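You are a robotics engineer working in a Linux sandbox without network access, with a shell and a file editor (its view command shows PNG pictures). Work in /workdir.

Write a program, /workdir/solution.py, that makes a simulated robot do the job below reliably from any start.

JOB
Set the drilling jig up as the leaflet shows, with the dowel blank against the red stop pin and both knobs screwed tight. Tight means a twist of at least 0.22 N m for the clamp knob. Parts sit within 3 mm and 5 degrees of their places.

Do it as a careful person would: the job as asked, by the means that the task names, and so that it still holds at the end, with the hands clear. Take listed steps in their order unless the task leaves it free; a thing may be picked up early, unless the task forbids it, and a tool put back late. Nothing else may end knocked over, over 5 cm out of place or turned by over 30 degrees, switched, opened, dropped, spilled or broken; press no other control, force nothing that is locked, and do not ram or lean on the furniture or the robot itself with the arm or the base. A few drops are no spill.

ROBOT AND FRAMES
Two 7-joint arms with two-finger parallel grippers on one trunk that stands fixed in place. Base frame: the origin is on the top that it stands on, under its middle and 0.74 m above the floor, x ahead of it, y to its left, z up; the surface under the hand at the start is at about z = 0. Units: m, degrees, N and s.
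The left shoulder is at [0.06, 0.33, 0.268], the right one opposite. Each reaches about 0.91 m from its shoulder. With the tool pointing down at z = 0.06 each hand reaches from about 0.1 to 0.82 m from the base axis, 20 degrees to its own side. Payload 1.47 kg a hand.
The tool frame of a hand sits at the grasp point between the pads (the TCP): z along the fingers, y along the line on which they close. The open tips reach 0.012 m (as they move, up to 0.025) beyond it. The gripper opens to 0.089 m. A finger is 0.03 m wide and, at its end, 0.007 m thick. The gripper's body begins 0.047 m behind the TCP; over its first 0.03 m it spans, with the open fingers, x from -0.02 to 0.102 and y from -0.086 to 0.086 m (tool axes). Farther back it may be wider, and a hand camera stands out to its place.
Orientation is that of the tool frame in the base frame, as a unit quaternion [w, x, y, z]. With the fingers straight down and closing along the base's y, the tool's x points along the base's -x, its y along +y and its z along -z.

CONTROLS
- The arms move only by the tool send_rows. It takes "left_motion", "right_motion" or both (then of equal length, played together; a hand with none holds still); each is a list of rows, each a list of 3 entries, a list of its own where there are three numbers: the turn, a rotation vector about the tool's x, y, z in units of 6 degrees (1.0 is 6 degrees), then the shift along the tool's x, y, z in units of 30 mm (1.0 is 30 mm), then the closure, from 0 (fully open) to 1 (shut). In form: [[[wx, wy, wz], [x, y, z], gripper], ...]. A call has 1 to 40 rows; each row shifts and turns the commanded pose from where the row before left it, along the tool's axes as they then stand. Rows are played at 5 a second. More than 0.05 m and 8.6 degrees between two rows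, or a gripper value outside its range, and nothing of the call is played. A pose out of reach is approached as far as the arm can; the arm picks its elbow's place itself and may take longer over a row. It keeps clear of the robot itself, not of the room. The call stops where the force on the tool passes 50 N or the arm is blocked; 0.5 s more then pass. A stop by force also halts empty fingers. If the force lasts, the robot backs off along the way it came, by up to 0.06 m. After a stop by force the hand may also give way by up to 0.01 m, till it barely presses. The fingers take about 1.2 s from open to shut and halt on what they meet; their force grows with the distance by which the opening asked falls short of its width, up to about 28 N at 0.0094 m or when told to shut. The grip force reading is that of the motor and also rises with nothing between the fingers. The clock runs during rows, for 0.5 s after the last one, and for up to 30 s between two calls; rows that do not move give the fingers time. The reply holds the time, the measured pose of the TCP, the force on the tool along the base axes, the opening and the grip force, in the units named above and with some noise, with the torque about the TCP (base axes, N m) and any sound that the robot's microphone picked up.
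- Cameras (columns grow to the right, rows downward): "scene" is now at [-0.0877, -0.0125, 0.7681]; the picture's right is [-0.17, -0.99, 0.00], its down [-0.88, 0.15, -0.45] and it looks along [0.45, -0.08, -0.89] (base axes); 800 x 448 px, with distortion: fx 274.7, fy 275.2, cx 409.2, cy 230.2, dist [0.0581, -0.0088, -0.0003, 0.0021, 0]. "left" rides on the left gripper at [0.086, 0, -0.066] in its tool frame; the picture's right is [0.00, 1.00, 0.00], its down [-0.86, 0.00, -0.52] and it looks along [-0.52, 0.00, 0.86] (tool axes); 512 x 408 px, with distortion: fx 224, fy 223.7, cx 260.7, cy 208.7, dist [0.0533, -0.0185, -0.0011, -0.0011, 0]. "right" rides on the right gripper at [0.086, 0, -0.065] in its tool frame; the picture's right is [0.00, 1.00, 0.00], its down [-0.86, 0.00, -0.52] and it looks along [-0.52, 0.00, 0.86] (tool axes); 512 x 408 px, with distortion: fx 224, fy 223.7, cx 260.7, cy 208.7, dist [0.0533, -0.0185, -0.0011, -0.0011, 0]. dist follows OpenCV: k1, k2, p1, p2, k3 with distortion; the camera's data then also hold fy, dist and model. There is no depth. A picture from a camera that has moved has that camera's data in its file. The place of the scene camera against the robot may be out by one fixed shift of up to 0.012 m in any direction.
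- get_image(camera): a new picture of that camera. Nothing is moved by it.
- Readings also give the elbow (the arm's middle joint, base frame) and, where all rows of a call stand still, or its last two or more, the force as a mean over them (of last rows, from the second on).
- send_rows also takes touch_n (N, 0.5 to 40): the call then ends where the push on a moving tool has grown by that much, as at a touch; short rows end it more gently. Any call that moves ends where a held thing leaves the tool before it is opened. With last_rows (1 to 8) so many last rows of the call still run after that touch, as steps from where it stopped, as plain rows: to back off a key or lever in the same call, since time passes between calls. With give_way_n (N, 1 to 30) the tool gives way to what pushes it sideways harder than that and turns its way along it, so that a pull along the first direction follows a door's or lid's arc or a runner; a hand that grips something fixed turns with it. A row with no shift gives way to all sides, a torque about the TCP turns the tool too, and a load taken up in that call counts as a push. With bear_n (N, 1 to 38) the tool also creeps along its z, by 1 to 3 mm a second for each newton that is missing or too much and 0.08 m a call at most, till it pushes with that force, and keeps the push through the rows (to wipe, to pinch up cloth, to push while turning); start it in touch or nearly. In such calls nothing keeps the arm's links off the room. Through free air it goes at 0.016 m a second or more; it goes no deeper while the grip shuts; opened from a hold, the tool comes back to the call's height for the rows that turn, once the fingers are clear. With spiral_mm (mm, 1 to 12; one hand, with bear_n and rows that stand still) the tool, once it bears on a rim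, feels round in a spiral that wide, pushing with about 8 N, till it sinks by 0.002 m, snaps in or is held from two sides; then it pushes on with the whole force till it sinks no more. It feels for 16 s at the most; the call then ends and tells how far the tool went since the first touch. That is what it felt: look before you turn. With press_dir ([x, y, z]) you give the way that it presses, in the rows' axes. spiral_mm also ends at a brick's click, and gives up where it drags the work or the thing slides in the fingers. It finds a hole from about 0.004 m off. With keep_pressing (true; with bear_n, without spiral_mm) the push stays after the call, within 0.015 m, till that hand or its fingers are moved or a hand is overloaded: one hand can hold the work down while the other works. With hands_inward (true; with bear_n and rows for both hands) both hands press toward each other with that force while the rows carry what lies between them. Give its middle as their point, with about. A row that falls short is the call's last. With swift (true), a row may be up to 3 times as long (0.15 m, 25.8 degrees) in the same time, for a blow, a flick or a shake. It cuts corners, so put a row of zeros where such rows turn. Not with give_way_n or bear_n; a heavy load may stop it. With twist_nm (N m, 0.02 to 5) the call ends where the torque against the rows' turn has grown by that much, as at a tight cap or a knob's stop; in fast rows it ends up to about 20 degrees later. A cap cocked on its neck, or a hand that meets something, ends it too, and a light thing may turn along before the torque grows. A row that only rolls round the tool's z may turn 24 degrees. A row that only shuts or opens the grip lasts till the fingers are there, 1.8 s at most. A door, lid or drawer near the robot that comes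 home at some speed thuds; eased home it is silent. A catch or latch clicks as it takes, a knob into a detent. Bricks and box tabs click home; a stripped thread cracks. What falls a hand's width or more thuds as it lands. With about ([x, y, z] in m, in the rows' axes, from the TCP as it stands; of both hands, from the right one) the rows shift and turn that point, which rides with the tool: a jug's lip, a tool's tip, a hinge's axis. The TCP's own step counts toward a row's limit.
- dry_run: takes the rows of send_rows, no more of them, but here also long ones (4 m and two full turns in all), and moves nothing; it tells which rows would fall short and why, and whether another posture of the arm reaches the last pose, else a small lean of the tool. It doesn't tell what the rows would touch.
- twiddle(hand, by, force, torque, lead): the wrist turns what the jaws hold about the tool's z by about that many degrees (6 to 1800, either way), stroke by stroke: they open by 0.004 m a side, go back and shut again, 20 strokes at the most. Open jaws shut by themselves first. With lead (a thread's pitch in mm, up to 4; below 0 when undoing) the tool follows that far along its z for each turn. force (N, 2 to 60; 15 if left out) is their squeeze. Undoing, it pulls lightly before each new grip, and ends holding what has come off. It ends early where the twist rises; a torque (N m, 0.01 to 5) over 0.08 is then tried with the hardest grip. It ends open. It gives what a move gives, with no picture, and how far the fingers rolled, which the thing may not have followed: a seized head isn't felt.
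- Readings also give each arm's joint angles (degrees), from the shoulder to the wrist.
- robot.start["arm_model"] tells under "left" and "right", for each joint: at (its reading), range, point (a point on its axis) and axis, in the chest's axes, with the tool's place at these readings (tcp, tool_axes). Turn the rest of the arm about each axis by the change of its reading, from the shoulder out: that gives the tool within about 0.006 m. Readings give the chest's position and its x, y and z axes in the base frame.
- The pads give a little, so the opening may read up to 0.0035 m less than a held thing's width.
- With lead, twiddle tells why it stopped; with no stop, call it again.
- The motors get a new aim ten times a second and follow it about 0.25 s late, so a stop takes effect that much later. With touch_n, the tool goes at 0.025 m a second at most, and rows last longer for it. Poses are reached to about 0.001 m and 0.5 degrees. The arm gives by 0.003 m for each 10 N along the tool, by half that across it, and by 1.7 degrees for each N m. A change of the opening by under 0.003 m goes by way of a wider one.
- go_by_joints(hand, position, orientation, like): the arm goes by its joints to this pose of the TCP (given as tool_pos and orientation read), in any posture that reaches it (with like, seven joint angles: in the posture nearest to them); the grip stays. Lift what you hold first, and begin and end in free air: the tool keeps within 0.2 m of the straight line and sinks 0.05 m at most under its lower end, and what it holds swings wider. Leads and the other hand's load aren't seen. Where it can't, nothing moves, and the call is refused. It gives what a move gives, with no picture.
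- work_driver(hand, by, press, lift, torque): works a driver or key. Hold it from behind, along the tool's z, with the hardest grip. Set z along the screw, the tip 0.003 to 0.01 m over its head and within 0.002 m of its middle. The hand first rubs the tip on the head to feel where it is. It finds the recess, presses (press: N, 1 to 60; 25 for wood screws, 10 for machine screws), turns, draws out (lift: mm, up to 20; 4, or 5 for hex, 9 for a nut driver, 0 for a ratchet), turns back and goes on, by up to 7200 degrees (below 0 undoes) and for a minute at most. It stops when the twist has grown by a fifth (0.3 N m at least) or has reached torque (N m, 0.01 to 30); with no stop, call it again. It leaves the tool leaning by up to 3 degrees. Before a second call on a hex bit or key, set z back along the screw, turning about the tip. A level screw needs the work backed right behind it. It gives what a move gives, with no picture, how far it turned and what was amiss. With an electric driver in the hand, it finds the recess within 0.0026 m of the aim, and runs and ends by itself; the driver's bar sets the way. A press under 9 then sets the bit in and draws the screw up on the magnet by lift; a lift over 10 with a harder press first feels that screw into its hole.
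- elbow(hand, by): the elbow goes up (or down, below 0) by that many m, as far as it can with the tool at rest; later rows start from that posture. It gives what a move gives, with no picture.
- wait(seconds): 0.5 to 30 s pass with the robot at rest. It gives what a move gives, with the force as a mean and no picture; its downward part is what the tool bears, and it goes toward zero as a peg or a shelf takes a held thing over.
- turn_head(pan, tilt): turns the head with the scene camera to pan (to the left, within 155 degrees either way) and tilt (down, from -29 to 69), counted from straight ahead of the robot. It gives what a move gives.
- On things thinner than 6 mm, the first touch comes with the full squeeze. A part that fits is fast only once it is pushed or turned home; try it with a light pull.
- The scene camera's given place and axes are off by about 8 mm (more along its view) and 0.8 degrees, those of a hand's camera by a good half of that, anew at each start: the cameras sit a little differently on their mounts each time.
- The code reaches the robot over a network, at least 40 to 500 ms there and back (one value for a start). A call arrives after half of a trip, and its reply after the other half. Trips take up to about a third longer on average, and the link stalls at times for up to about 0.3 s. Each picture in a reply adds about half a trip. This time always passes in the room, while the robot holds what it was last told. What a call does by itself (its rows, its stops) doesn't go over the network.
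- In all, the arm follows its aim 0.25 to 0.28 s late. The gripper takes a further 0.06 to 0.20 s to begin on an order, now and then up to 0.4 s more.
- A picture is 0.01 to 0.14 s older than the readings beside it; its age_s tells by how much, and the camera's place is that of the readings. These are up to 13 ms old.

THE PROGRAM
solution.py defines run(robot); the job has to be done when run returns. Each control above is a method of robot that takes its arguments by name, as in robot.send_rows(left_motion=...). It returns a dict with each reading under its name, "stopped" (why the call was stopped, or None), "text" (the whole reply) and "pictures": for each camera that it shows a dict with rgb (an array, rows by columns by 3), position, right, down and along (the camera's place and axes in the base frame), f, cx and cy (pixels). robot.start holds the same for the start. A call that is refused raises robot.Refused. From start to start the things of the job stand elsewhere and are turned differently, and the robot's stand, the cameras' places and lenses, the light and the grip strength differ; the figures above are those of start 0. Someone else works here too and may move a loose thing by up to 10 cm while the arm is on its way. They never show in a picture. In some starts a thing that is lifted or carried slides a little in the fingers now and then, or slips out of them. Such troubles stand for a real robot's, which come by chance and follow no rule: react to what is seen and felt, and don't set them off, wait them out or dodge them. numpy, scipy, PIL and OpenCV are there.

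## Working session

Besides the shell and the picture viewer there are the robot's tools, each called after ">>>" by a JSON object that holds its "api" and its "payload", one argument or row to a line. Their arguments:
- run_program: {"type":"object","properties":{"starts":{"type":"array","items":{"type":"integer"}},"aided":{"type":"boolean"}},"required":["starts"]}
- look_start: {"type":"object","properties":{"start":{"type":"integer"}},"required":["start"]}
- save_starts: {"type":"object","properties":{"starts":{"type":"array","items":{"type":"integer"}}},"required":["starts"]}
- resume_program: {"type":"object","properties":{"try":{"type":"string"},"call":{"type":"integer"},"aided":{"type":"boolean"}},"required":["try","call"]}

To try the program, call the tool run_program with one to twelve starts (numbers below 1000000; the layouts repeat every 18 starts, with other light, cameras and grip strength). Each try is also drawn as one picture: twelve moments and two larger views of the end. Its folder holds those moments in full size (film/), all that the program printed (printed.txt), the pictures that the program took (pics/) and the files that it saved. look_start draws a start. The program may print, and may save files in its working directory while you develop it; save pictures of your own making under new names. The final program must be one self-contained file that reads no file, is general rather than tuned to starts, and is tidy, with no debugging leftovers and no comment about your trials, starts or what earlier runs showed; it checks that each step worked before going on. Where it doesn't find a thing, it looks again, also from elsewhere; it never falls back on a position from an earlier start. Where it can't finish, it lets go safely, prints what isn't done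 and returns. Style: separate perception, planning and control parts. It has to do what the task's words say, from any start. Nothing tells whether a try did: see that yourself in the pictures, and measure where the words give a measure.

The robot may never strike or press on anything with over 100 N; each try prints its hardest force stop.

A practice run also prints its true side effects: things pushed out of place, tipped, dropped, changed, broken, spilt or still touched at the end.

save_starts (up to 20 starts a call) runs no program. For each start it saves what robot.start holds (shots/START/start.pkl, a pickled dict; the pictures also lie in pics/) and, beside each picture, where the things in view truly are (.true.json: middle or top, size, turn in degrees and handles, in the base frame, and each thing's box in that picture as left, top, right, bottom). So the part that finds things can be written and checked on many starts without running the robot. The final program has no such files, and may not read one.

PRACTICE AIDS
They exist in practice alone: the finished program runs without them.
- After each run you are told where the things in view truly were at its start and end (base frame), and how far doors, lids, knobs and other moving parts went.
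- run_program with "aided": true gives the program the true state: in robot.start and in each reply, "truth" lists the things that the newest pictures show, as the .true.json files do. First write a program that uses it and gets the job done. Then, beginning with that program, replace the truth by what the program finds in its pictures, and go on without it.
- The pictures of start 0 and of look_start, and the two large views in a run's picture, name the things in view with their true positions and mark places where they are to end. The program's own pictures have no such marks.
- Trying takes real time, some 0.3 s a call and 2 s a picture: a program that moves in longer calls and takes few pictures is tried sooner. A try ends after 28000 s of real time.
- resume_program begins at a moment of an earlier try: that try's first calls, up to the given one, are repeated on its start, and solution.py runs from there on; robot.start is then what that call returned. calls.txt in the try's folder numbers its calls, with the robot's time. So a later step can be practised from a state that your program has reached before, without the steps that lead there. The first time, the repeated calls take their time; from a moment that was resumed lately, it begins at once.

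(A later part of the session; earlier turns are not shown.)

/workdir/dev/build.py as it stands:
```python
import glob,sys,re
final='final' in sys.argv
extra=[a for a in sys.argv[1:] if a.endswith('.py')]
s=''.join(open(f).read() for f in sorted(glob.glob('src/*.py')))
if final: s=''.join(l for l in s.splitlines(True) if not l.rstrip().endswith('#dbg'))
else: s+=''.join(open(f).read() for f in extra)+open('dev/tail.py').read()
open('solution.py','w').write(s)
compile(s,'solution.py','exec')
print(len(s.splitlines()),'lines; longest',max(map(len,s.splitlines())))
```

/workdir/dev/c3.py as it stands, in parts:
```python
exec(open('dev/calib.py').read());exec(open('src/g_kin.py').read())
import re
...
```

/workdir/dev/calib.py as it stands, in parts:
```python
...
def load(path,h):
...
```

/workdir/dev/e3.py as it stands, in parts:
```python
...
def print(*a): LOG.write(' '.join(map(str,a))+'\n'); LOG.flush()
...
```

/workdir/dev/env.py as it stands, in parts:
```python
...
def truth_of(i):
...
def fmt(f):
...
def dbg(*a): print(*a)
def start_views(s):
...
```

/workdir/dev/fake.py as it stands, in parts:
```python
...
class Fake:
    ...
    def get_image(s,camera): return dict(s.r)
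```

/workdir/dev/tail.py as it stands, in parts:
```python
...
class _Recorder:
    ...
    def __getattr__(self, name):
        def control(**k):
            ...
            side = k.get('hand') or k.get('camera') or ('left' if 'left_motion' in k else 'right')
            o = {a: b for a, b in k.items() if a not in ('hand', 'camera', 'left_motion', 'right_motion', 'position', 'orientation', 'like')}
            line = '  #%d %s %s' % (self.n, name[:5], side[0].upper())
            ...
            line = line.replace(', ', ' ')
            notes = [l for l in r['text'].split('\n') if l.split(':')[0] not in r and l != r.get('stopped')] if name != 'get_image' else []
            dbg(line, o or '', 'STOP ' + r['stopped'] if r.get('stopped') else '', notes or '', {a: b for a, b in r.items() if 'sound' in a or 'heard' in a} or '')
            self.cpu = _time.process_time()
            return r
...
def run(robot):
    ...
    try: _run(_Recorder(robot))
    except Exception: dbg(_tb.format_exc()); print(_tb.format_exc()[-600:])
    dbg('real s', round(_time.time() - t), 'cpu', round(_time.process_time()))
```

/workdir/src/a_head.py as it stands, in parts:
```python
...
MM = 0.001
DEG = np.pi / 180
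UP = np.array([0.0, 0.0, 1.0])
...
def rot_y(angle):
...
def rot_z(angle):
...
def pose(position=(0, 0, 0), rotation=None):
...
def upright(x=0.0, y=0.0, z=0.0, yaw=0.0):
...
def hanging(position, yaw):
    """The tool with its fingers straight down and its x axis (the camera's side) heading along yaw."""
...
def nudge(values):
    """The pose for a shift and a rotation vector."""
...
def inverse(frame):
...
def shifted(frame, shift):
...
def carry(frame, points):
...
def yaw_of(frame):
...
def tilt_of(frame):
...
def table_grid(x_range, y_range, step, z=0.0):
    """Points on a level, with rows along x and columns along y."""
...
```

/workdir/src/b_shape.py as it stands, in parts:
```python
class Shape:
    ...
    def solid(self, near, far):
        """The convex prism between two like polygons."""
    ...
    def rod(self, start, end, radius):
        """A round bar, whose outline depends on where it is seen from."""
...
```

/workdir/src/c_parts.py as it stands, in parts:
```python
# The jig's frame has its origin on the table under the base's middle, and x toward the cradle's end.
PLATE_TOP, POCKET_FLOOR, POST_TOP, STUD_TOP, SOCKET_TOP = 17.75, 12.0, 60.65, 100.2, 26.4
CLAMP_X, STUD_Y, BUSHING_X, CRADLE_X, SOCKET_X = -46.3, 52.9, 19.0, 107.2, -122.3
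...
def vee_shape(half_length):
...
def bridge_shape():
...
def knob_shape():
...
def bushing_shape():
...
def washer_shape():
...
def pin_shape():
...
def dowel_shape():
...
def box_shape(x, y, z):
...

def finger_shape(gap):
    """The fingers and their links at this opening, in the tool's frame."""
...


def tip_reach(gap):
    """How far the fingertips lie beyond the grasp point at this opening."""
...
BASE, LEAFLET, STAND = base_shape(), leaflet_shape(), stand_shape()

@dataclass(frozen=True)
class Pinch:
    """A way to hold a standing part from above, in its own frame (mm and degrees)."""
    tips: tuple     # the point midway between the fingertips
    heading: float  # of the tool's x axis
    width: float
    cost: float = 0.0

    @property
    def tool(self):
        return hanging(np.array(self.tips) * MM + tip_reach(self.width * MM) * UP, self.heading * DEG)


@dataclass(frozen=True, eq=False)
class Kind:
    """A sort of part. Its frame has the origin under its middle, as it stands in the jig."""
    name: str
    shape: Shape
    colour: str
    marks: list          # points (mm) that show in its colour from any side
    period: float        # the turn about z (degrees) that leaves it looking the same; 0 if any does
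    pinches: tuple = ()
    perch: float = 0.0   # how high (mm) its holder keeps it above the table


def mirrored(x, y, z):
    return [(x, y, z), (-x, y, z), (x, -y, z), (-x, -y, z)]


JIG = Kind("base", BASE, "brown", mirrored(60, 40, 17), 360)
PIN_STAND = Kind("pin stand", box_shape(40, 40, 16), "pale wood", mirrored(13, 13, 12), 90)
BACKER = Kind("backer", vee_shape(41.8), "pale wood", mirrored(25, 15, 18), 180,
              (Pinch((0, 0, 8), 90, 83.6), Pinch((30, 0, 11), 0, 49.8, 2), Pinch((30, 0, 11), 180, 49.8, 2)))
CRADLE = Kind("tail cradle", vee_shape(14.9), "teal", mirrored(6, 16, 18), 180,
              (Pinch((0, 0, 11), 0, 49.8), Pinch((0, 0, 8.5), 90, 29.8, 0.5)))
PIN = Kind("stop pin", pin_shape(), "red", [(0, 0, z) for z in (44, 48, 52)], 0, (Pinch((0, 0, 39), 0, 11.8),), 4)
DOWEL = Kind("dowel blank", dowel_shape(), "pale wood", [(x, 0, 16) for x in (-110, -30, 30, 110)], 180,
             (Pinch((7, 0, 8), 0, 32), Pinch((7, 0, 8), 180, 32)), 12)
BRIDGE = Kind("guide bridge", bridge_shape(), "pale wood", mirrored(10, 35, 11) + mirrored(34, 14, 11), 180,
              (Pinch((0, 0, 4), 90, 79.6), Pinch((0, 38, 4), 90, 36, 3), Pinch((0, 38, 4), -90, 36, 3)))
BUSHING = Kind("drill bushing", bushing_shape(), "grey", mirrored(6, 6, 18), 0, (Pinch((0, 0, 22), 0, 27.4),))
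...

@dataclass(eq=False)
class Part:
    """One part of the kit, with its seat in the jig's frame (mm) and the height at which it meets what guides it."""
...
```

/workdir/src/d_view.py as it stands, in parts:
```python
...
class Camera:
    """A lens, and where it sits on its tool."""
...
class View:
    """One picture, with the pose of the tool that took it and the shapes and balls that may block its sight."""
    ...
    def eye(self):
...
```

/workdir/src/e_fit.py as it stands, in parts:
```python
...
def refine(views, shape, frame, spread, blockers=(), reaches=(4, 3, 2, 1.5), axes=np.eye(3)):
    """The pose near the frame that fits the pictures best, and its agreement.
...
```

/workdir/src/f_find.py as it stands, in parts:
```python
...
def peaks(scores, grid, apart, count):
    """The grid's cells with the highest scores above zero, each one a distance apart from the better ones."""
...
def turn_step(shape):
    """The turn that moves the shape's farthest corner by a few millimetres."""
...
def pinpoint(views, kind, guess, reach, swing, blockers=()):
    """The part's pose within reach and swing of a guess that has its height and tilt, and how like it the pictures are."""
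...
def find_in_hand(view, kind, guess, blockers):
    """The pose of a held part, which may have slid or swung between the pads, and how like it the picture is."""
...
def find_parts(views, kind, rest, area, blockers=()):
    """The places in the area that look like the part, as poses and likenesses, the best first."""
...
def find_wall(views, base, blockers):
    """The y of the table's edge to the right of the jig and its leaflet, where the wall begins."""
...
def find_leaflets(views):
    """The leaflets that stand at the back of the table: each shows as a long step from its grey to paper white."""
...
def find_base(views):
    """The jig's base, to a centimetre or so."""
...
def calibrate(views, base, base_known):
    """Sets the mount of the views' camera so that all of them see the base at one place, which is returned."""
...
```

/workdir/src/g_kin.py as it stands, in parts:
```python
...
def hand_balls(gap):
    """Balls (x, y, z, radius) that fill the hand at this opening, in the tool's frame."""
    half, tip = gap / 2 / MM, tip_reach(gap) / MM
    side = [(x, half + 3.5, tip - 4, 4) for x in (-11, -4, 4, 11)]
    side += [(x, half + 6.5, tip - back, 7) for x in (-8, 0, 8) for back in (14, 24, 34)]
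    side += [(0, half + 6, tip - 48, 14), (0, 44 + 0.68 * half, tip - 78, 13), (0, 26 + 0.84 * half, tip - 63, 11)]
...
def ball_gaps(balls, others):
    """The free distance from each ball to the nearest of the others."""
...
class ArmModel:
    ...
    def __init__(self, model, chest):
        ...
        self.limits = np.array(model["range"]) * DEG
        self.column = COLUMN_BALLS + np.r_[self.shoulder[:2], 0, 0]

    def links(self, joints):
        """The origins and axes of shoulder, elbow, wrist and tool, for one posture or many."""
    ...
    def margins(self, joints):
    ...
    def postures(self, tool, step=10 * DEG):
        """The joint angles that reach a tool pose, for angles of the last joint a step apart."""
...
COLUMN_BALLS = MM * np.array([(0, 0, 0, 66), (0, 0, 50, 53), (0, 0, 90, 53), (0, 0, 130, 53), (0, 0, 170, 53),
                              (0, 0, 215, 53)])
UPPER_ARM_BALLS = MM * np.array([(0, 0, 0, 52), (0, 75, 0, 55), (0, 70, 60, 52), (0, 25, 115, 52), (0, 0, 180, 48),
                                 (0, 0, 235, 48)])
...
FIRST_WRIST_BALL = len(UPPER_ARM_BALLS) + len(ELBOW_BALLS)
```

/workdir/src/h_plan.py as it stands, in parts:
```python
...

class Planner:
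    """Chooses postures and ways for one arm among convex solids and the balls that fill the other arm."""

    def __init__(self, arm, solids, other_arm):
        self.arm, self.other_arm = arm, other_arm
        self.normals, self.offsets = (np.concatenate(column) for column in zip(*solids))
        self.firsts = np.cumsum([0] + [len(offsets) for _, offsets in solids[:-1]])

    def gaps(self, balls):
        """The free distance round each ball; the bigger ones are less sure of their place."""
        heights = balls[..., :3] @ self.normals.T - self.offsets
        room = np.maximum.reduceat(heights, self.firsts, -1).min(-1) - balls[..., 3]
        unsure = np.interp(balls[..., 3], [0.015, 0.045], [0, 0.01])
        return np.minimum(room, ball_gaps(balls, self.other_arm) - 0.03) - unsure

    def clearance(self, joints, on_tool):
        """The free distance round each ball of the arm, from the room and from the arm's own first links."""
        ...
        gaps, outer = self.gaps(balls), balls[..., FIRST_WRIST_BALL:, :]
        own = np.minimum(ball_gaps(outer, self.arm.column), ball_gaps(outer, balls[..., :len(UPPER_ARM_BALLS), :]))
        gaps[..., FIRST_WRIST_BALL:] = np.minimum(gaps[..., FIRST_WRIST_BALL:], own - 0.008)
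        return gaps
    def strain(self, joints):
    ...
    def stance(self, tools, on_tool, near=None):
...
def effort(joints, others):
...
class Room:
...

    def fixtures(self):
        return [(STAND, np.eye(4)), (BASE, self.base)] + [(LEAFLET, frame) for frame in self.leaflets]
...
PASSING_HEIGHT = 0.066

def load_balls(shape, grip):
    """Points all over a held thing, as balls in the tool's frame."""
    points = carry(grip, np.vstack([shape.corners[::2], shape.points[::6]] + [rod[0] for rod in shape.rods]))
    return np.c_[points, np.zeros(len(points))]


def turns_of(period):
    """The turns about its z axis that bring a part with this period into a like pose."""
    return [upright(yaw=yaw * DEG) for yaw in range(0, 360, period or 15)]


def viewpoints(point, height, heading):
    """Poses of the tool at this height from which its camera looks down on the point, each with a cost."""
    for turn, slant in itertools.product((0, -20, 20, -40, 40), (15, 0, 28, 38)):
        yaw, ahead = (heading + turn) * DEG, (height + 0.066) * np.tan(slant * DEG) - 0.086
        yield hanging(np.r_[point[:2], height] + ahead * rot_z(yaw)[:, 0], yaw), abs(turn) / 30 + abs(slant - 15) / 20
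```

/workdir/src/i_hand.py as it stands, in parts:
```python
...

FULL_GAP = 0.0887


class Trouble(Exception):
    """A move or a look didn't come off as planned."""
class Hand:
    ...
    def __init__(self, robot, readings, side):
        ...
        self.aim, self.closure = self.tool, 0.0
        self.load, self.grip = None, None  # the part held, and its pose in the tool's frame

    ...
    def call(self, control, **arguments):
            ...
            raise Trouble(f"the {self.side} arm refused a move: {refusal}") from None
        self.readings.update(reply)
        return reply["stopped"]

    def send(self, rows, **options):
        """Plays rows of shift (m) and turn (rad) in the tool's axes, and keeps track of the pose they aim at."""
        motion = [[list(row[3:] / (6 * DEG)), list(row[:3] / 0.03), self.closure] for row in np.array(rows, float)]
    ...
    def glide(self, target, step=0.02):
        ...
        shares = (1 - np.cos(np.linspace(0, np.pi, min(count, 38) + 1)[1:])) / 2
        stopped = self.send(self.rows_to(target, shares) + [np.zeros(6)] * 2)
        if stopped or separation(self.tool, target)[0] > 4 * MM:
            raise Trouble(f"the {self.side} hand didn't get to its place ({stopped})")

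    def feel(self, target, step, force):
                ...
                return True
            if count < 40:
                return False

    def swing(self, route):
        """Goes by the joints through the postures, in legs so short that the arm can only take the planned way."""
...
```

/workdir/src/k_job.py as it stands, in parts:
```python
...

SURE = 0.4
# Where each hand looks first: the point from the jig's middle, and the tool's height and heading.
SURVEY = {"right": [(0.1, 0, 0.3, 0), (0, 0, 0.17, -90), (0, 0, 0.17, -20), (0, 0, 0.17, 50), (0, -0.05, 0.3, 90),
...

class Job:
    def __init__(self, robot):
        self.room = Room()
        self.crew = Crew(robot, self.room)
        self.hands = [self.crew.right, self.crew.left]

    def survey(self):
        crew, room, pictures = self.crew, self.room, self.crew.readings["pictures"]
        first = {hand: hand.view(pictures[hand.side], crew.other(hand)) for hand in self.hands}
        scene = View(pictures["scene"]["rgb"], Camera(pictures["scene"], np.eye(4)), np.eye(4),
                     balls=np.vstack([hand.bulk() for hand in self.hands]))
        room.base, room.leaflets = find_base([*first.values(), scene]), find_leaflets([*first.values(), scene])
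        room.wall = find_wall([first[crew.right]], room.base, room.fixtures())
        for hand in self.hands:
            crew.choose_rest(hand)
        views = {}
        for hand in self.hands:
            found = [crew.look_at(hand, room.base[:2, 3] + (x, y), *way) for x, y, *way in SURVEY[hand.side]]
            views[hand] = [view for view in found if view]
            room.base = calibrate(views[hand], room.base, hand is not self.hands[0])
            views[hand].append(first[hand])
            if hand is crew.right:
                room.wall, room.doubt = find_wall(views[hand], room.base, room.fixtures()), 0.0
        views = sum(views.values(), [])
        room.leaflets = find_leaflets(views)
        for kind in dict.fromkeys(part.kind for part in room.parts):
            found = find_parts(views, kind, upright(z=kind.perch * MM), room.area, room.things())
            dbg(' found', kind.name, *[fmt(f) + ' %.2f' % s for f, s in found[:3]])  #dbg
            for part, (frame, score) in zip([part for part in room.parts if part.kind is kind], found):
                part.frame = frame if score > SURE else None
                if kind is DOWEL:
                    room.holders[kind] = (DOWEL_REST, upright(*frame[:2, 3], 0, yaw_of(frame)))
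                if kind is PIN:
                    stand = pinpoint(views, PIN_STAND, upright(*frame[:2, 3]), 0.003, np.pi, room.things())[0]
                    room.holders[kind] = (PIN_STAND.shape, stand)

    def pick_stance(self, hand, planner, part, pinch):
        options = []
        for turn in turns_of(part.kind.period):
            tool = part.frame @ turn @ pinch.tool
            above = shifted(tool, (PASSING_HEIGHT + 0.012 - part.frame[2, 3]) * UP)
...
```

```bash
cd /workdir && cp -r src src_bak1 && python3 - <<'EOF'
p='src/c_parts.py';s=open(p).read()
a=s.index('@dataclass(frozen=True)\nclass Pinch');b=s.index('@dataclass(eq=False)\nclass Part')
s=s[:a]+'''@dataclass(frozen=True)
class Pinch:
    """A way to hold a part, in its own frame (mm and degrees)."""
    contact: tuple  # the point midway between the pads
    floor: float    # how low the fingertips may reach when the part is in the jig
    heading: float  # of the tool's x axis
    width: float
    cost: float = 0.0


@dataclass(frozen=True, eq=False)
class Kind:
    """A sort of part. Its frame has the origin under its middle, as it stands in the jig."""
    name: str
    shape: Shape
    colour: str
    marks: list          # points (mm) that show in its colour from any side
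    period: float        # the turn about z (degrees) that leaves it looking the same; 0 if any does
    pinches: tuple = ()
    tumbles: tuple = ()  # the turns about x and y (degrees) in which it may come to rest after a fall
    perch: float = 0.0   # how high (mm) its holder keeps it above the table
    sure: float = 0.42   # the likeness from which a fit is believed

    def lying(self, tumble=(0, 0), level=0.0):
        """The part's pose when it rests on a level in this tumble, with its middle over the origin."""
        frame = nudge(np.r_[0, 0, 0, np.array(tumble) * DEG, 0])
        corners = carry(frame, self.shape.corners)
        return shifted(frame, np.r_[-(corners.min(0) + corners.max(0))[:2] / 2, level - corners[:, 2].min()])


def mirrored(x, y, z):
    return [(x, y, z), (-x, y, z), (x, -y, z), (-x, -y, z)]


BLOCK_TUMBLES = ((90, 0), (0, 90), (180, 0))
JIG = Kind("base", BASE, "brown", mirrored(60, 40, 17), 360)
PIN_STAND = Kind("pin stand", box_shape(40, 40, 16), "pale wood", mirrored(13, 13, 12), 90)
BACKER = Kind("backer", vee_shape(41.8), "pale wood", mirrored(25, 15, 18), 180,
              (Pinch((0, 0, 14), 9.5, 90, 83.6), Pinch((0, 0, 18), 10, 0, 49.8, 1)), BLOCK_TUMBLES)
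CRADLE = Kind("tail cradle", vee_shape(14.9), "teal", mirrored(6, 16, 18), 180,
              (Pinch((0, 0, 18), 11, 0, 49.8), Pinch((0, 0, 14), 9.5, 90, 29.8, 0.5)), BLOCK_TUMBLES)
PIN = Kind("stop pin", pin_shape(), "red", [(0, 0, z) for z in (44, 48, 52)], 0,
           (Pinch((0, 0, 48), 36, 0, 11.8),), ((0, 90),), perch=4)
DOWEL = Kind("dowel blank", dowel_shape(), "pale wood", [(x, 0, 16) for x in (-110, -30, 30, 110)], 180,
             (Pinch((7, 0, 16), 8, 0, 32), Pinch((7, 0, 16), 8, 180, 32)), perch=12, sure=0.5)
BRIDGE = Kind("guide bridge", bridge_shape(), "pale wood", mirrored(10, 35, 11) + mirrored(34, 14, 11), 180,
              (Pinch((0, 0, 13), 4, 90, 79.6), Pinch((0, 38, 13), 4, 90, 36, 3), Pinch((0, 38, 13), 4, -90, 36, 3)))
BUSHING = Kind("drill bushing", bushing_shape(), "grey", mirrored(6, 6, 18), 0,
               (Pinch((0, 0, 27), 22, 0, 27.4),), ((0, 83), (0, 180)))
WASHER = Kind("washer", washer_shape(), "grey", mirrored(6, 6, 6), 0, (Pinch((0, 0, 6), 1.3, 0, 26),), sure=0.55)
KNOB = Kind("clamp knob", knob_shape(), "grey", mirrored(8, 8, 11), 60,
            (Pinch((0, 0, 12), 4, 0, 29), Pinch((0, 0, 12), 4, 90, 33.4, 5)), ((90, 0), (180, 0)), sure=0.48)
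DOWEL_REST = box_shape(174, 46, 12)


'''+s[b:]
s=s.replace('17.75, 12.0, 60.65','17.75, 10.0, 60.65')
open(p,'w').write(s)

p='src/g_kin.py';s=open(p).read()
s=s.replace('''    side = [(x, half + 3.5, tip - 4, 4) for x in (-11, -4, 4, 11)]
''','''    side = [(x, half + 3.5, tip - 4, 4) for x in (-11, -4, 4, 11)] + [(x, half + 3.5, tip, 0) for x in (-15, 15)]
''')
s=s.replace('''        self.column = COLUMN_BALLS + np.r_[self.shoulder[:2], 0, 0]
''','''        self.column = COLUMN_BALLS + np.r_[self.shoulder[:2], 0, 0]
        self.fixed_balls = np.vstack([self.column, np.r_[self.shoulder, UPPER_ARM_BALLS[0, 3]]])
''')
open(p,'w').write(s)

p='src/h_plan.py';s=open(p).read()
s=s.replace("ball_gaps(balls, self.other_arm) - 0.03) - unsure","ball_gaps(balls, self.other_arm) - 0.02 + unsure) - unsure")
s=s.replace('''        return np.minimum(room, ball_gaps(balls, self.other_arm) - 0.02 + unsure) - unsure''','''        return np.minimum(room - unsure, ball_gaps(balls, self.other_arm) - 0.02)''')
s=s.replace('''        own = np.minimum(ball_gaps(outer, self.arm.column), ball_gaps(outer, balls[..., :len(UPPER_ARM_BALLS), :]))
        gaps[..., FIRST_WRIST_BALL:] = np.minimum(gaps[..., FIRST_WRIST_BALL:], own - 0.008)''','''        own = np.minimum(ball_gaps(outer, self.arm.column), ball_gaps(outer, balls[..., :len(UPPER_ARM_BALLS), :]))
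        gaps[..., FIRST_WRIST_BALL:] = np.minimum(gaps[..., FIRST_WRIST_BALL:], own - 0.02)''')
a=s.index('def load_balls')
s=s[:a]+'''def load_balls(shape, grip):
    """Points all over a held thing, as balls in the tool's frame."""
    points = carry(grip, np.vstack([shape.corners[::2], shape.points[::6]] + [rod[0] for rod in shape.rods]))
    return np.c_[points, np.zeros(len(points))]


def viewpoints(point, height, heading):
    """Poses of the tool at this height from which its camera looks down on the point, each with a cost."""
    for turn, slant in itertools.product((0, -20, 20, -40, 40), (15, 0, 28, 38)):
        yaw, ahead = (heading + turn) * DEG, (height + 0.066) * np.tan(slant * DEG) - 0.086
        yield hanging(np.r_[point[:2], height] + ahead * rot_z(yaw)[:, 0], yaw), abs(turn) / 30 + abs(slant - 15) / 20


def waiting_postures(planner):
    """Easy postures in which an arm waits high on its own side, and the strain of each."""
    arm, found = planner.arm, []
    for bearing, reach, height in itertools.product(range(-20, 91, 15), (0.17, 0.25), (0.34, 0.44)):
        yaw = np.sign(arm.shoulder[1]) * bearing * DEG
        found.append(arm.postures(hanging(arm.shoulder * (1, 1, 0) + reach * rot_z(yaw)[:, 0] + height * UP, yaw)))
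    joints = np.vstack(found)
    joints = joints[(arm.margins(joints).min(1) > 10 * DEG) & (np.abs(joints[:, 4]) < 90 * DEG)]
    joints = joints[planner.clearance(joints, hand_balls(FULL_GAP)).min(1) > 5 * MM]
    return joints, planner.strain(joints)


def turns_of(period):
    """The turns about its z axis that bring a part with this period into a like pose."""
    return [upright(yaw=yaw * DEG) for yaw in range(0, 360, period or 15)]


def lowest(shape, frame):
    return carry(frame, shape.corners)[:, 2].min()


def grip_for(pinch, lean, floors):
    """The part's pose in a tool that leans so far about its closing axis and takes the deepest hold it can, or None.

    Each floor is a direction in the part's frame, and the height along it below which the fingertips may not reach.
    """
    axes = hanging((0, 0, 0), pinch.heading * DEG)[:3, :3] @ rot_y(lean * DEG)
    holds = []
    for aside in np.array([0, -5, 5, -10, 10]) * MM:
        middle = np.array(pinch.contact) * MM + aside * axes[:, 0]
        depth = min([0.014] + [(middle @ up - 0.015 * abs(axes[:, 0] @ up) - height) / -(axes[:, 2] @ up)
                               for up, height in floors])
        holds.append((depth - 0.22 * abs(aside), middle + (depth - tip_reach(pinch.width * MM)) * axes[:, 2]))
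    merit, position = max(holds, key=lambda hold: hold[0])
    return inverse(pose(position, axes)) if merit > -2 * MM else None


@dataclass
class Stand:
    """How an arm holds a part at one place: the part's pose, and the arm's postures above it and at it."""
    cost: float
    frame: np.ndarray
    postures: np.ndarray
    opening: float


@dataclass
class Transfer:
    """One way to move a part."""
    cost: float
    side: str
    width: float
    grip: np.ndarray
    start: Stand
    goal: Stand
    to_seat: bool


class Mover:
    """Plans how the arms bring one part to its seat: at once, or by way of a free spot on the table."""

    def __init__(self, room, part, arms, joints, balked):
        self.room, self.part, self.kind, self.joints, self.balked = room, part, part.kind, joints, balked
        solids = room.solids(part)
        self.planners = {side: Planner(arms[side], solids, arms[other].fixed_balls)
                         for side, other in itertools.permutations(arms)}

    def stand(self, side, frames, grip, width, near):
        """The easiest way to hold the part at one of its like poses, or None."""
        options = []
        for frame in frames:
            tool = frame @ inverse(grip)
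            rise = max(self.room.hover(frame) - lowest(self.kind.shape, frame), 0.03)
            balks = sum(side == who and distance < 0.02 and angle < 25 * DEG
                        for who, (distance, angle) in ((who, separation(tool, at)) for who, at in self.balked))
            for spare in (0.012, 0.006):
                opening = min(width + spare, FULL_GAP)
                if stance := self.planners[side].stance([shifted(tool, rise * UP), tool], hand_balls(opening), near):
                    options.append(Stand(stance[0] + (0.012 - spare) * 200 + 4 * balks, frame, stance[1], opening))
                    break
        return min(options, key=lambda option: option.cost, default=None)

    def seats(self):
        return [self.room.seat(self.part) @ turn for turn in turns_of(0 if self.kind is KNOB else self.kind.period)]

    def transfers(self, start, goals, leans, to_seat):
        """The ways to take the part from a pose to one of the goals, with the tool leaning on it by these angles."""
        for side, pinch, lean in itertools.product(self.planners, self.kind.pinches, leans):
            axes = hanging((0, 0, 0), pinch.heading * DEG)[:3, :3] @ rot_y(lean * DEG)
            starts, ends = ([frame for frame in frames if abs(frame[2, :3] @ axes[:, 1]) < 0.3
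                             and frame[2, :3] @ axes[:, 2] < -np.cos(63 * DEG)]
                            for frames in ([start @ turn for turn in turns_of(self.kind.period)], goals))
            if not (starts and ends):
                continue
            floors = [(up, (self.kind.shape.corners @ up).min() + 1.3 * MM) for up in (starts[0][2, :3], ends[0][2, :3])]
            grip, width = grip_for(pinch, lean, floors + [(UP, pinch.floor * MM)] * to_seat), pinch.width * MM
            first = grip is not None and self.stand(side, starts, grip, width, self.joints[side])
            last = first and self.stand(side, ends, grip, width, first.postures[0])
            dbg('   option', side, pinch.heading, lean, to_seat, first and round(first.cost, 1), last and round(last.cost, 1)) if first else 0  #dbg
            if last:
                cost = first.cost + last.cost + pinch.cost + min(abs(lean), 30) / 10
                yield Transfer(cost, side, width, grip, first, last, to_seat)

    def direct(self, start):
        """The easiest transfer from this pose to the seat, or None."""
        if self.kind is KNOB:
            tiers = [(0,)]
        elif tilt_of(start) > 45 * DEG:
            tiers = [(35, -35, 55, -55)] if self.kind is PIN else []
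        else:
            tiers = [(0,), (15, -15), (30, -30)]
        options = []
        for leans in tiers:
            options += self.transfers(start, self.seats(), leans, True)
            if any(option.cost < EASY for option in options):
                break
        return min(options, key=lambda option: option.cost, default=None)

    def relay(self, start):
        """The easiest transfer to a free spot, from where the part is nearer to its seat, or None."""
        tilt = tilt_of(start)
        tumbles = [(0, 0)] if tilt < 135 * DEG else self.kind.tumbles[:-1]
        leans = (0, 15, -15, 30, -30) if tilt < 45 * DEG else (35, -35, 55, -55) if tilt < 135 * DEG else (125, -125, 145, -145)
        for spot in self.room.free_spots(self.part)[:6]:
            if tilt < 45 * DEG:
                onward = self.direct(spot)
                if onward is None or onward.cost > 2 * EASY:
                    continue
            turns = turns_of(self.kind.period) if tilt < 45 * DEG else turns_of(30)
            goals = [spot @ turn @ self.kind.lying(tumble) @ flip for turn in turns for tumble in tumbles
                     for flip in turns_of(180 if any(tumble) else 360)]
            if options := list(self.transfers(start, goals, leans, False)):
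                return min(options, key=lambda option: option.cost)
        return None

    def best(self):
        direct = self.direct(self.part.frame)
        if direct and direct.cost < 2 * EASY:
            return direct
        relay = self.relay(self.part.frame)
        return relay if relay and (direct is None or relay.cost + EASY < direct.cost) else direct


EASY = 7.0
'''
s=s.replace('''    def fixtures(self):''','''    def over_jig(self, point, margin=0.0):
        return bool(np.all(np.abs(carry(inverse(self.base), point)[:2]) < BASE.corners.max(0)[:2] + margin))

    def hover(self, frame):
        """The height to which a part is lifted from this pose, and from which it is lowered to it."""
        return 0.122 if self.over_jig(frame[:3, 3]) else PASSING_HEIGHT + 0.012

    def free_spots(self, part):
        """Poses on the table in which the part has room round it, those nearest to it and easiest to reach first."""
        grid = table_grid((0.18, 0.5), (self.wall + 0.08, self.base[1, 3] + 0.28), 0.02, 0.01).reshape(-1, 3)
        spots = [pose(point * (1, 1, 0), self.base[:3, :3]) for point in grid]
        outline = np.array([carry(spot, part.kind.shape.corners * (1, 1, 0) + 0.01 * UP) for spot in spots])
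        room = Obstacles(self.solids(part)[1:]).distances(outline).min(1)
        columns = np.linalg.norm(np.abs(grid[:, :2]) - (0.06, 0.33), axis=1)
        costs = (np.linalg.norm(grid - (part.frame[:3, 3] + self.base[:3, 3]) / 2, axis=1)
                 + 3 * np.maximum(0.27 - columns, 0) + 8 * np.maximum(0.055 - room, 0))
        scores = np.where(room > 0.025, 1 / costs, 0)[None]
        return [spots[cell[1]] for cell in peaks(scores, grid[None], 0.06, 8)]

    def fixtures(self):''')
s=s.replace('''class Planner:
    """Chooses postures and ways for one arm among convex solids and the balls that fill the other arm."""

    def __init__(self, arm, solids, other_arm):
        self.arm, self.other_arm = arm, other_arm
        self.normals, self.offsets = (np.concatenate(column) for column in zip(*solids))
        self.firsts = np.cumsum([0] + [len(offsets) for _, offsets in solids[:-1]])

    def gaps(self, balls):
        """The free distance round each ball; the bigger ones are less sure of their place."""
        heights = balls[..., :3] @ self.normals.T - self.offsets
        room = np.maximum.reduceat(heights, self.firsts, -1).min(-1) - balls[..., 3]
''','''class Obstacles:
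    def __init__(self, solids):
        self.normals, self.offsets = (np.concatenate(column) for column in zip(*solids))
        self.firsts = np.cumsum([0] + [len(offsets) for _, offsets in solids[:-1]])

    def distances(self, points):
        """At least how far each point is from the nearest solid."""
        return np.maximum.reduceat(points @ self.normals.T - self.offsets, self.firsts, -1).min(-1)


class Planner:
    """Chooses postures and ways for one arm among convex solids and the balls that fill the other arm."""

    def __init__(self, arm, solids, other_arm):
        self.arm, self.obstacles, self.other_arm = arm, Obstacles(solids), other_arm

    def gaps(self, balls):
        """The free distance round each ball; the bigger ones are less sure of their place."""
        room = self.obstacles.distances(balls[..., :3]) - balls[..., 3]
''')
open(p,'w').write(s)
p='src/i_hand.py';s=open(p).read()
s=s.replace('FULL_GAP = 0.0887\n\n\n','')
s=s.replace('''            if count < 40:
                return False
''','''            if count < 40:
                self.check_arrival(target)
                return False
''')
s=s.replace('''        stopped = self.send(self.rows_to(target, shares) + [np.zeros(6)] * 2)
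        if stopped or separation(self.tool, target)[0] > 4 * MM:
            raise Trouble(f"the {self.side} hand didn't get to its place ({stopped})")
''','''        if stopped := self.send(self.rows_to(target, shares) + [np.zeros(6)] * 2):
            raise Trouble(f"the {self.side} hand was {stopped}")
        self.check_arrival(target)

    def check_arrival(self, target):
        distance, angle = separation(self.tool, target)
        if distance > 4 * MM or angle > 3 * DEG:
            raise Trouble(f"the {self.side} hand fell short of its place")
''')
s=s.replace('''        self.readings.update(reply)
        return reply["stopped"]''','''        self.readings.update(reply)
        if self.load is not None and self.gap < self.width - 7 * MM:
            part, self.load, self.aim = self.load, None, self.tool
            raise Trouble(f"the {part.kind.name} slipped out of the {self.side} hand")
        return reply["stopped"]''')
s=s.replace('''        self.load, self.grip = None, None  # the part held, and its pose in the tool's frame''','''        self.load, self.grip, self.width = None, None, None  # the part held, its pose in the tool's frame, its width''')
open(p,'w').write(s)
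p='src/c_parts.py';s=open(p).read()
s=s.replace('''def finger_shape(gap):''','''FULL_GAP = 0.0887


def finger_shape(gap):''')
open(p,'w').write(s)
EOF
cat > src/j_crew.py <<'EOF'


class Crew:
    """Both hands at work in the room: one moves while the other waits out of its way."""

    def __init__(self, robot, room):
        self.robot, self.room, self.readings = robot, room, dict(robot.start)
        self.hands = {side: Hand(robot, self.readings, side) for side in ("right", "left")}
        self.right, self.left = self.hands.values()

    def other(self, hand):
        return self.left if hand is self.right else self.right

    def look(self, hand):
        return hand.view(self.robot.get_image(camera=hand.side)["pictures"][hand.side], self.other(hand))

    def planner(self, hand):
        """Plans for the hand as if the other arm were out of the way."""
        return Planner(hand.arm, self.room.solids(hand.load), self.other(hand).arm.fixed_balls)

    def go(self, hand, joints):
        """Takes the arm to a posture by a free way."""
        planner = Planner(hand.arm, self.room.solids(hand.load, passing=True), self.other(hand).bulk())
        route = planner.route(hand.joints, joints, hand.balls())
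        dbg(' go', hand.side, fmt(hand.arm.tool(joints)), np.round(joints / DEG), 'route', route and len(route))  #dbg
        if route is None:
            raise Trouble(f"there is no free way for the {hand.side} arm")
        hand.swing(route)

    def make_way(self, hand, postures):
        """Has the other arm wait high on its own side, clear of the hand's way through the postures and of the jig."""
        other = self.other(hand)
        way = np.vstack([np.linspace(*leg, 4) for leg in zip([hand.joints, *postures], postures)])
        passing, working = (np.vstack([hand.arm.balls(joints, hand.balls()) for joints in some]) for some in (way, postures))
        passing = np.vstack([passing[passing[:, 3] > 0.012],
                             [(*carry(self.room.base, (x, 0, z)), 0.04) for x in (-0.1, 0.1) for z in (0.2, 0.35)]])
        joints, costs = waiting_postures(Planner(other.arm, self.room.solids(other.load), hand.bulk()))
        waiting = len(joints) and effort(joints, other.joints).min() < 0.15
        if waiting:
            joints, costs = np.vstack([joints, other.joints]), np.r_[costs, costs.min() - 1]
        best, least = None, np.inf
        for posture, cost in sorted(zip(joints, costs + effort(joints, other.joints)), key=lambda option: option[1]):
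            if cost < least:
                balls = other.arm.balls(posture, hand_balls(FULL_GAP))[1:]
                cost += 20 * max(0.12 - ball_gaps(balls[2:], passing).min(), 0)
                cost += 400 * max(0.028 - ball_gaps(balls, working).min(), 0)
                best, least = (posture, cost) if cost < least else (best, least)
        if best is None:
            raise Trouble(f"there is no room for the {other.side} arm")
        if effort(best, other.joints) > 0.01:
            self.go(other, best)

    def look_at(self, hand, point, height, heading, most=6.0):
        """A picture of the point from about this height and heading, or None if the arm can't easily take one."""
        planner, options = self.planner(hand), []
        for tool, cost in viewpoints(point, height, heading):
            if stance := planner.stance([tool], hand_balls(FULL_GAP), hand.joints):
                options.append((stance[0] + cost, stance[1][0]))
        cost, joints = min(options, key=lambda option: option[0], default=(np.inf, None))
        if cost > most:
            dbg(' no view', hand.side, point, height, heading, cost)  #dbg
            return None
        self.make_way(hand, [joints])
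        hand.open_to(FULL_GAP)
        self.go(hand, joints)
        return self.look(hand)
EOF
python3 - <<'EOF'
p='/workdir/src/k_job.py';s=open(p).read()
a=s.index('class Job:')
s=s[:a].replace("SURE = 0.4\n","")+'''class Job:
    def __init__(self, robot):
        self.room = Room()
        self.crew = Crew(robot, self.room)
        self.hands = [self.crew.right, self.crew.left]
        self.balked = []  # the hands and tool poses that came to nothing
        self.trail = {}   # for each lost part, where it was last known to be

    def tour(self, hand):
        found = [self.crew.look_at(hand, self.room.base[:2, 3] + (x, y), *way) for x, y, *way in SURVEY[hand.side]]
        return [view for view in found if view]

    def survey(self):
        crew, room, pictures = self.crew, self.room, self.crew.readings["pictures"]
        first = {hand: hand.view(pictures[hand.side], crew.other(hand)) for hand in self.hands}
        scene = View(pictures["scene"]["rgb"], Camera(pictures["scene"], np.eye(4)), np.eye(4),
                     balls=np.vstack([hand.bulk() for hand in self.hands]))
        room.base, room.leaflets = find_base([*first.values(), scene]), find_leaflets([*first.values(), scene])
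        room.wall = find_wall([first[crew.right]], room.base, room.fixtures())
        views = {}
        for hand in self.hands:
            views[hand] = self.tour(hand)
            room.base = calibrate(views[hand], room.base, hand is not self.hands[0])
            if hand is crew.right:
                room.wall, room.doubt = find_wall(views[hand], room.base, room.fixtures()), 0.0
        views = sum(views.values(), [])
        room.leaflets = find_leaflets(views)
        for kind in dict.fromkeys(part.kind for part in room.parts):
            found = find_parts(views, kind, kind.lying(level=kind.perch * MM), room.area, room.things())
            dbg(' found', kind.name, *[fmt(f) + ' %.2f' % s for f, s in found[:3]])  #dbg
            for part, (frame, score) in zip([part for part in room.parts if part.kind is kind], found):
                part.frame = frame if score > kind.sure else None
                if kind is DOWEL:
                    room.holders[kind] = (DOWEL_REST, upright(*frame[:2, 3], 0, yaw_of(frame)))
                if kind is PIN:
                    stand = pinpoint(views, PIN_STAND, upright(*frame[:2, 3]), 0.003, np.pi, room.things())[0]
                    room.holders[kind] = (PIN_STAND.shape, stand)

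    def lose(self, part, *points):
        part.frame, part.seated, self.trail[part] = None, False, points

    def spot(self, part, views, area):
        """Looks for the part in the pictures, in any way it may lie."""
        kind, room, found = part.kind, self.room, []
        rests = [kind.lying(level=level * MM) for level in {kind.perch, 0}] + [kind.lying(tumble) for tumble in kind.tumbles]
        for rest in rests:
            found += find_parts(views, kind, rest, area, room.things(part))[:1]
        dbg(' spot', kind.name, *[fmt(f) + ' %.2f' % s for f, s in found])  #dbg
        frame, score = max(found, key=lambda fit: fit[1], default=(None, 0))
        part.frame = frame if score > kind.sure else None
        return part.frame is not None

    def seek(self, part):
        crew, room = self.crew, self.room
        for point in self.trail.pop(part, ()):
            hand = crew.left if point[1] > room.base[1, 3] + 0.05 else crew.right
            bearing = np.arctan2(*(point - hand.arm.shoulder)[1::-1]) / DEG
            views = [crew.look_at(hand, point, 0.2, bearing + turn, 9) for turn in (-50, 50)]
            area = tuple((max(middle - 0.17, low), min(middle + 0.17, high)) for middle, (low, high) in zip(point, room.area))
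            if any(views) and self.spot(part, [view for view in views if view], area):
                return
        if not self.spot(part, self.tour(crew.right) + self.tour(crew.left), room.area):
            raise Trouble(f"the {part.kind.name} is nowhere to be seen")

    def mover(self, part):
        hands = self.crew.hands
        return Mover(self.room, part, {side: hands[side].arm for side in hands},
                     {side: hands[side].joints for side in hands}, self.balked)

    def pick(self, hand, part, transfer):
        crew, room, kind, start = self.crew, self.room, part.kind, transfer.start
        crew.make_way(hand, [*start.postures, *transfer.goal.postures])
        hand.open_to(start.opening)
        crew.go(hand, start.postures[0])
        above, view = hand.aim, crew.look(hand)
        frame, score = pinpoint([view], kind, start.frame, 0.006, turn_step(kind.shape), room.things(part))
        dbg(' seen', fmt(frame), fmt(inverse(start.frame) @ frame), round(score, 2))  #dbg
        if score < kind.sure:
            self.lose(part, start.frame[:3, 3])
            raise Trouble(f"the {kind.name} isn't where it was")
        part.frame, tool = frame, frame @ inverse(transfer.grip)
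        self.balked.append((hand.side, tool))
        hand.glide(shifted(tool, (above[2, 3] - tool[2, 3]) * UP))
        if hand.feel(tool, 4 * MM, 5):
            raise Trouble(f"the {hand.side} hand met something on its way to the {kind.name}")
        hand.shut()
        if abs(hand.gap - transfer.width + 1 * MM) > 3 * MM:
            raise Trouble(f"the {hand.side} hand missed the {kind.name}")
        self.balked.pop()
        hand.load, hand.grip, hand.width = part, inverse(hand.tool) @ frame, hand.gap
        hand.grip[1, 3] = transfer.grip[1, 3]
        self.lose(part, frame[:3, 3], transfer.goal.frame[:3, 3])
        hand.glide(shifted(hand.aim, (above[2, 3] - tool[2, 3]) * UP), 0.012)

    def check_grip(self, hand):
        view = self.crew.look(hand)
        frame, score = find_in_hand(view, hand.load.kind, view.tool @ hand.grip, ())
        hand.grip = inverse(view.tool) @ frame

    def release(self, hand):
        part, frame = hand.load, hand.tool @ hand.grip
        hand.load, part.frame = None, frame
        hand.open_to(hand.width + 0.008)
        self.withdraw(hand)

    def withdraw(self, hand):
        tips = carry(hand.tool, hand_balls(hand.gap)[:, :3])[:, 2].min()
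        if (rise := self.room.hover(hand.tool) + 0.01 - tips) > 2 * MM:
            hand.glide(shifted(hand.aim, rise * UP), 0.012)

    def set_down(self, hand, goal):
        hand.glide(shifted(goal, 0.01 * UP) @ inverse(hand.grip))
        hand.feel(shifted(goal, -0.004 * UP) @ inverse(hand.grip), 1.5 * MM, 3)
        self.release(hand)

    def insert(self, hand, part, seat):
        crew, room = self.crew, self.room
        if part.kind is DOWEL:
            seat = shifted(seat, 3 * MM * room.base[:3, 0])

        def at(height):
            return shifted(seat, (height * MM - seat[2, 3]) * UP) @ inverse(hand.grip)

        def height():
            where = inverse(room.base) @ hand.tool @ hand.grip
            dbg('   at', np.round(where[:3, 3] / MM - (*part.seat[:2], 0), 1), 'entry', round(part.entry, 1), 'seat', round(part.seat[2], 1))  #dbg
            return where[2, 3] / MM

        hand.glide(at(part.entry + 8))
        touched = hand.feel(at(part.entry - 4), 1 * MM, 3)
        if height() > part.entry - 2.5 and touched:
            hand.send(np.zeros((5, 6)), bear_n=6, spiral_mm=3, press_dir=list(-hand.aim[2, :3]))
            height()
        if part.kind is KNOB:
            return self.screw(hand, part, height)
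        hand.feel(at(part.seat[2] - 4), 1.5 * MM, 4)
        height()
        if part.kind is DOWEL:
            hand.glide(shifted(hand.aim, 0.7 * MM * UP))
            hand.feel(shifted(hand.aim, -8 * MM * room.base[:3, 0]), 0.6 * MM, 3)
            height()
        self.release(hand)
        view = crew.look(hand)
        seen, score = refine([view], part.kind.shape, part.frame, [2 * MM] * 3 + [0.03] * 3, room.things(part))
        dbg(' placed', fmt(inverse(room.base) @ seen), part.seat, round(score, 2))  #dbg
        part.frame, part.seated = seat, True

    def screw(self, hand, part, height):
        raise SystemExit("end of experiment")

    def advance(self, part):
        """Brings the part one transfer nearer to its seat."""
        if part.frame is None:
            self.seek(part)
        transfer = self.mover(part).best()
        if transfer is None:
            raise Trouble(f"no hand can take the {part.kind.name} to its place")
        hand = self.crew.hands[transfer.side]
        self.pick(hand, part, transfer)
        self.crew.go(hand, transfer.goal.postures[0])
        self.check_grip(hand)
        if transfer.to_seat:
            self.insert(hand, part, transfer.goal.frame)
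        else:
            self.set_down(hand, transfer.goal.frame)

    def recover(self):
        for hand in self.hands:
            if hand.load is not None:
                raise SystemExit("still holding")
            hand.open_to(min(hand.gap + 0.008, FULL_GAP))
            self.withdraw(hand)

    def run(self):
        self.survey()
        for part in self.room.parts:
            for _ in range(4):
                dbg('==', part.kind.name)  #dbg
                try:
                    self.advance(part)
                except Trouble as trouble:
                    print(trouble)
                    dbg('!!', trouble)  #dbg
                    self.recover()
                if part.seated:
                    break
            else:
                return


def run(robot):
    Job(robot).run()
'''
open(p,'w').write(s)
p='/workdir/dev/tail.py';s=open(p).read()
s=s.replace("except Exception: dbg(_tb.format_exc()); print(_tb.format_exc()[-600:])","except SystemExit as e: dbg('EXIT', e); print(e)\n    except Exception: dbg(_tb.format_exc()); print(_tb.format_exc()[-300:])")
s=s.replace("""            notes = [l for l in r['text'].split('\\n') if l.split(':')[0] not in r and l != r.get('stopped')] if name != 'get_image' else []
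            dbg(line, o or '', 'STOP ' + r['stopped'] if r.get('stopped') else '', notes or '', {a: b for a, b in r.items() if 'sound' in a or 'heard' in a} or '')""",
"""            notes = [l.split('; the commanded')[0] for l in r['text'].split('\\n') if not l.startswith(('left_', 'right_', 'time_s', 'chest', 'head pan'))] if name != 'get_image' else []
            notes = [l.replace('the force on the tool changed by as much as was asked', 'TOUCH').replace('stopped in ', '').replace(' (left hand)', '').replace(' (right hand)', '') for l in notes]
            dbg(line, str(o).replace("'", '')[:70] if o else '', *notes)""")
s=s.replace("if a not in ('hand',","if a not in ('press_dir', 'hand',")
open(p,'w').write(s)
EOF
cat > tmp/t5.py <<'EOF'
exec(open('dev/env.py').read());exec(open('dev/fake.py').read())
_d=dbg;dbg=lambda*a:None
KN={'grooved backer':BACKER,'tail cradle':CRADLE,'stop pin':PIN,'dowel blank':DOWEL,'guide bridge':BRIDGE,'drill bushing':BUSHING,'thick washer':WASHER,'clamp knob':KNOB}
def make(s):
    job=Job(Fake(s));room=job.room;V=start_views(job.crew.robot.start)
    b=find_base(V);room.base=upright(round((b[0,3]-0.035)/0.05)*0.05+0.035,round((b[1,3]+0.03)/0.05)*0.05-0.03,0,-90*DEG)
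    room.leaflets=find_leaflets(V);room.wall=find_wall([V[1]],room.base,room.fixtures());room.doubt=0
    for t in truth_of(s):
        f=upright(*t['centre'][:2],t['foot_top_z'][0],t['yaw']*DEG)
        if t['name'] in KN:
            P=[p for p in room.parts if p.kind is KN[t['name']] and p.frame is None]
            if P: P[0].frame=f
        if t['name']=='pin stand': room.holders[PIN]=(PIN_STAND.shape,f)
        if t['name']=='single dowel rest': room.holders[DOWEL]=(DOWEL_REST,f)
    return job
def lean(g): return np.arctan2(-g[0,2],-g[2,2])/DEG
if __name__=='__main__':
  for s in map(int,sys.argv[1:]):
    job=make(s);room=job.room;o=[]
    for p in room.parts:
        if p.frame is not None:
            t=time.time();T=job.mover(p).best()
            o.append('%s:%s'%(p.kind.name.split()[-1][:4],T and '%s%.0f%s%s'%(T.side[0],T.cost,'/%d'%round(lean(T.grip)) if abs(lean(T.grip))>1 else '','' if T.to_seat else 'R'))+('(%.0fs)'%(time.time()-t) if time.time()-t>5 else ''))
        p.frame=room.seat(p)
    print(s,fmt(room.base)[:13],round(room.wall/MM),*o,flush=True)
EOF
export OMP_NUM_THREADS=1; (python3 tmp/t5.py 0 1 2 3 4 5 6 7 8 & python3 tmp/t5.py 12 13 9 10 11 14 15 16 17; wait)
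```

```text
12 [285.0 -30.0  -466 back:l2 crad:l4/15 pin:r2 blan:l1 brid:r2 bush:r4 bush:l4 wash:l3 wash:l4 knob:l2 knob:r5
0 [335.0 -80.0  -526 back:l2 crad:l2 pin:r3 blan:l1 brid:r3 bush:l3 bush:r5 wash:r4 wash:l5/15 knob:r2 knob:r2
1 [335.0 -30.0  -486 back:l3 crad:r4 pin:l2 blan:l1 brid:l2 bush:l3 bush:l3 wash:l3 wash:l3 knob:r3 knob:r2
13 [235.0 -330.0 -778 back:l2 crad:r5 pin:r5 blan:r5 brid:l3 bush:r6/30 bush:l7/30 wash:r6/30 wash:r5 knob:r6 knob:r5/15R
2 [335.0 -80.0  -530 back:l2 crad:l2 pin:l3 blan:l1 brid:l2 bush:r3 wash:l3 wash:r4 knob:r2 knob:r3
9 [335.0 -30.0  -482 back:l2 crad:l2 pin:r3 blan:l2 brid:r3 bush:l3 bush:l3 wash:l6/15 wash:l3 knob:l2 knob:r6
3 [335.0 -130.0 -576 back:l3 crad:l2 pin:r2 blan:l1 brid:r3 bush:r3 bush:l2 wash:r4 wash:l3 knob:r2 knob:r3
10 [335.0 -30.0  -478 back:l2 crad:l2 pin:r3 blan:l1 brid:r3 bush:l2 bush:l3 wash:l4 wash:l3 knob:r7/15R knob:r3
4 [335.0 -30.0  -478 back:l3 crad:l2 pin:l2 blan:l1 brid:r3 bush:r5/15 bush:l2 wash:l3 wash:l6/15 knob:r8/15R knob:r2
11 [335.0 -30.0  -480 back:l2 crad:l3 pin:l3 blan:l1 brid:r2 bush:l3 bush:l2 wash:l3 wash:r3 knob:r3 knob:r2
5 [335.0 -130.0 -582 back:l2 pin:r2 blan:l1 brid:l3 bush:l3 bush:r3 wash:l3 wash:l6/-15 knob:r2 knob:r3
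14 [335.0 -30.0  -472 back:l2 crad:l2 pin:r1 blan:l1 brid:r2 bush:l3 bush:l2 wash:l6/30 wash:r4 knob:r2 knob:r2
6 [335.0 -30.0  -484 back:r3 crad:r6/15 pin:r3 blan:l1 brid:r2 bush:l2 bush:l3 wash:r3 wash:l4 knob:r2 knob:r8/30R
15 [335.0 -80.0  -524 back:l2 crad:r3 pin:r3 blan:l1 brid:l2 bush:l2 bush:l2 wash:l3 wash:l4 knob:r10 knob:r2
7 [335.0 -130.0 -578 back:l2 crad:l3 pin:r2 blan:l1 brid:r3 bush:r3 bush:r6/30 wash:l4 wash:l3 knob:r7 knob:r3
16 [335.0 -30.0  -480 back:l2 crad:l2 pin:l2 blan:l1 brid:r4 bush:l3 bush:l2 wash:l3 wash:l6/-15 knob:l2 knob:r3
8 [335.0 -130.0 -576 back:l2 crad:r6/30 pin:r2 blan:l1 brid:l5 bush:l2 bush:r5/15 wash:l5 wash:l3 knob:r5/15R knob:r2
17 [335.0 -130.0 -580 back:l4 crad:r3 pin:r2 blan:l1 brid:r3 bush:l2 bush:r3 wash:r4 wash:r3 knob:r2
```

```bash
cd /workdir && python3 dev/build.py && cat > dev/show.py <<'EOF'
import sys,re
# compact log: only notes and the calls that stopped
for p in sys.argv[1:]:
    print('#####',p)
    for l in open(p+'/log.txt'):
        if re.match(r'\s+(sighting|option|handeye|joint|wall|base|leaflets|go |found)',l): continue
        m=re.match(r'\s+#(\d+) (\w+) (\w).*J\[[^\]]*\]( OFF\[[^\]]*\])?( n\d+)?(.*)',l)
        if m:
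            rest=re.sub(r'\{[^}]*\}','',m[6]).strip()
            if rest and 'TOUCH' not in rest: print('  #'+m[1],m[2],m[3],rest[:170])
        elif 'get_i' not in l: print(l.rstrip()[:170])
EOF
```

```text
1755 lines; longest 268
```

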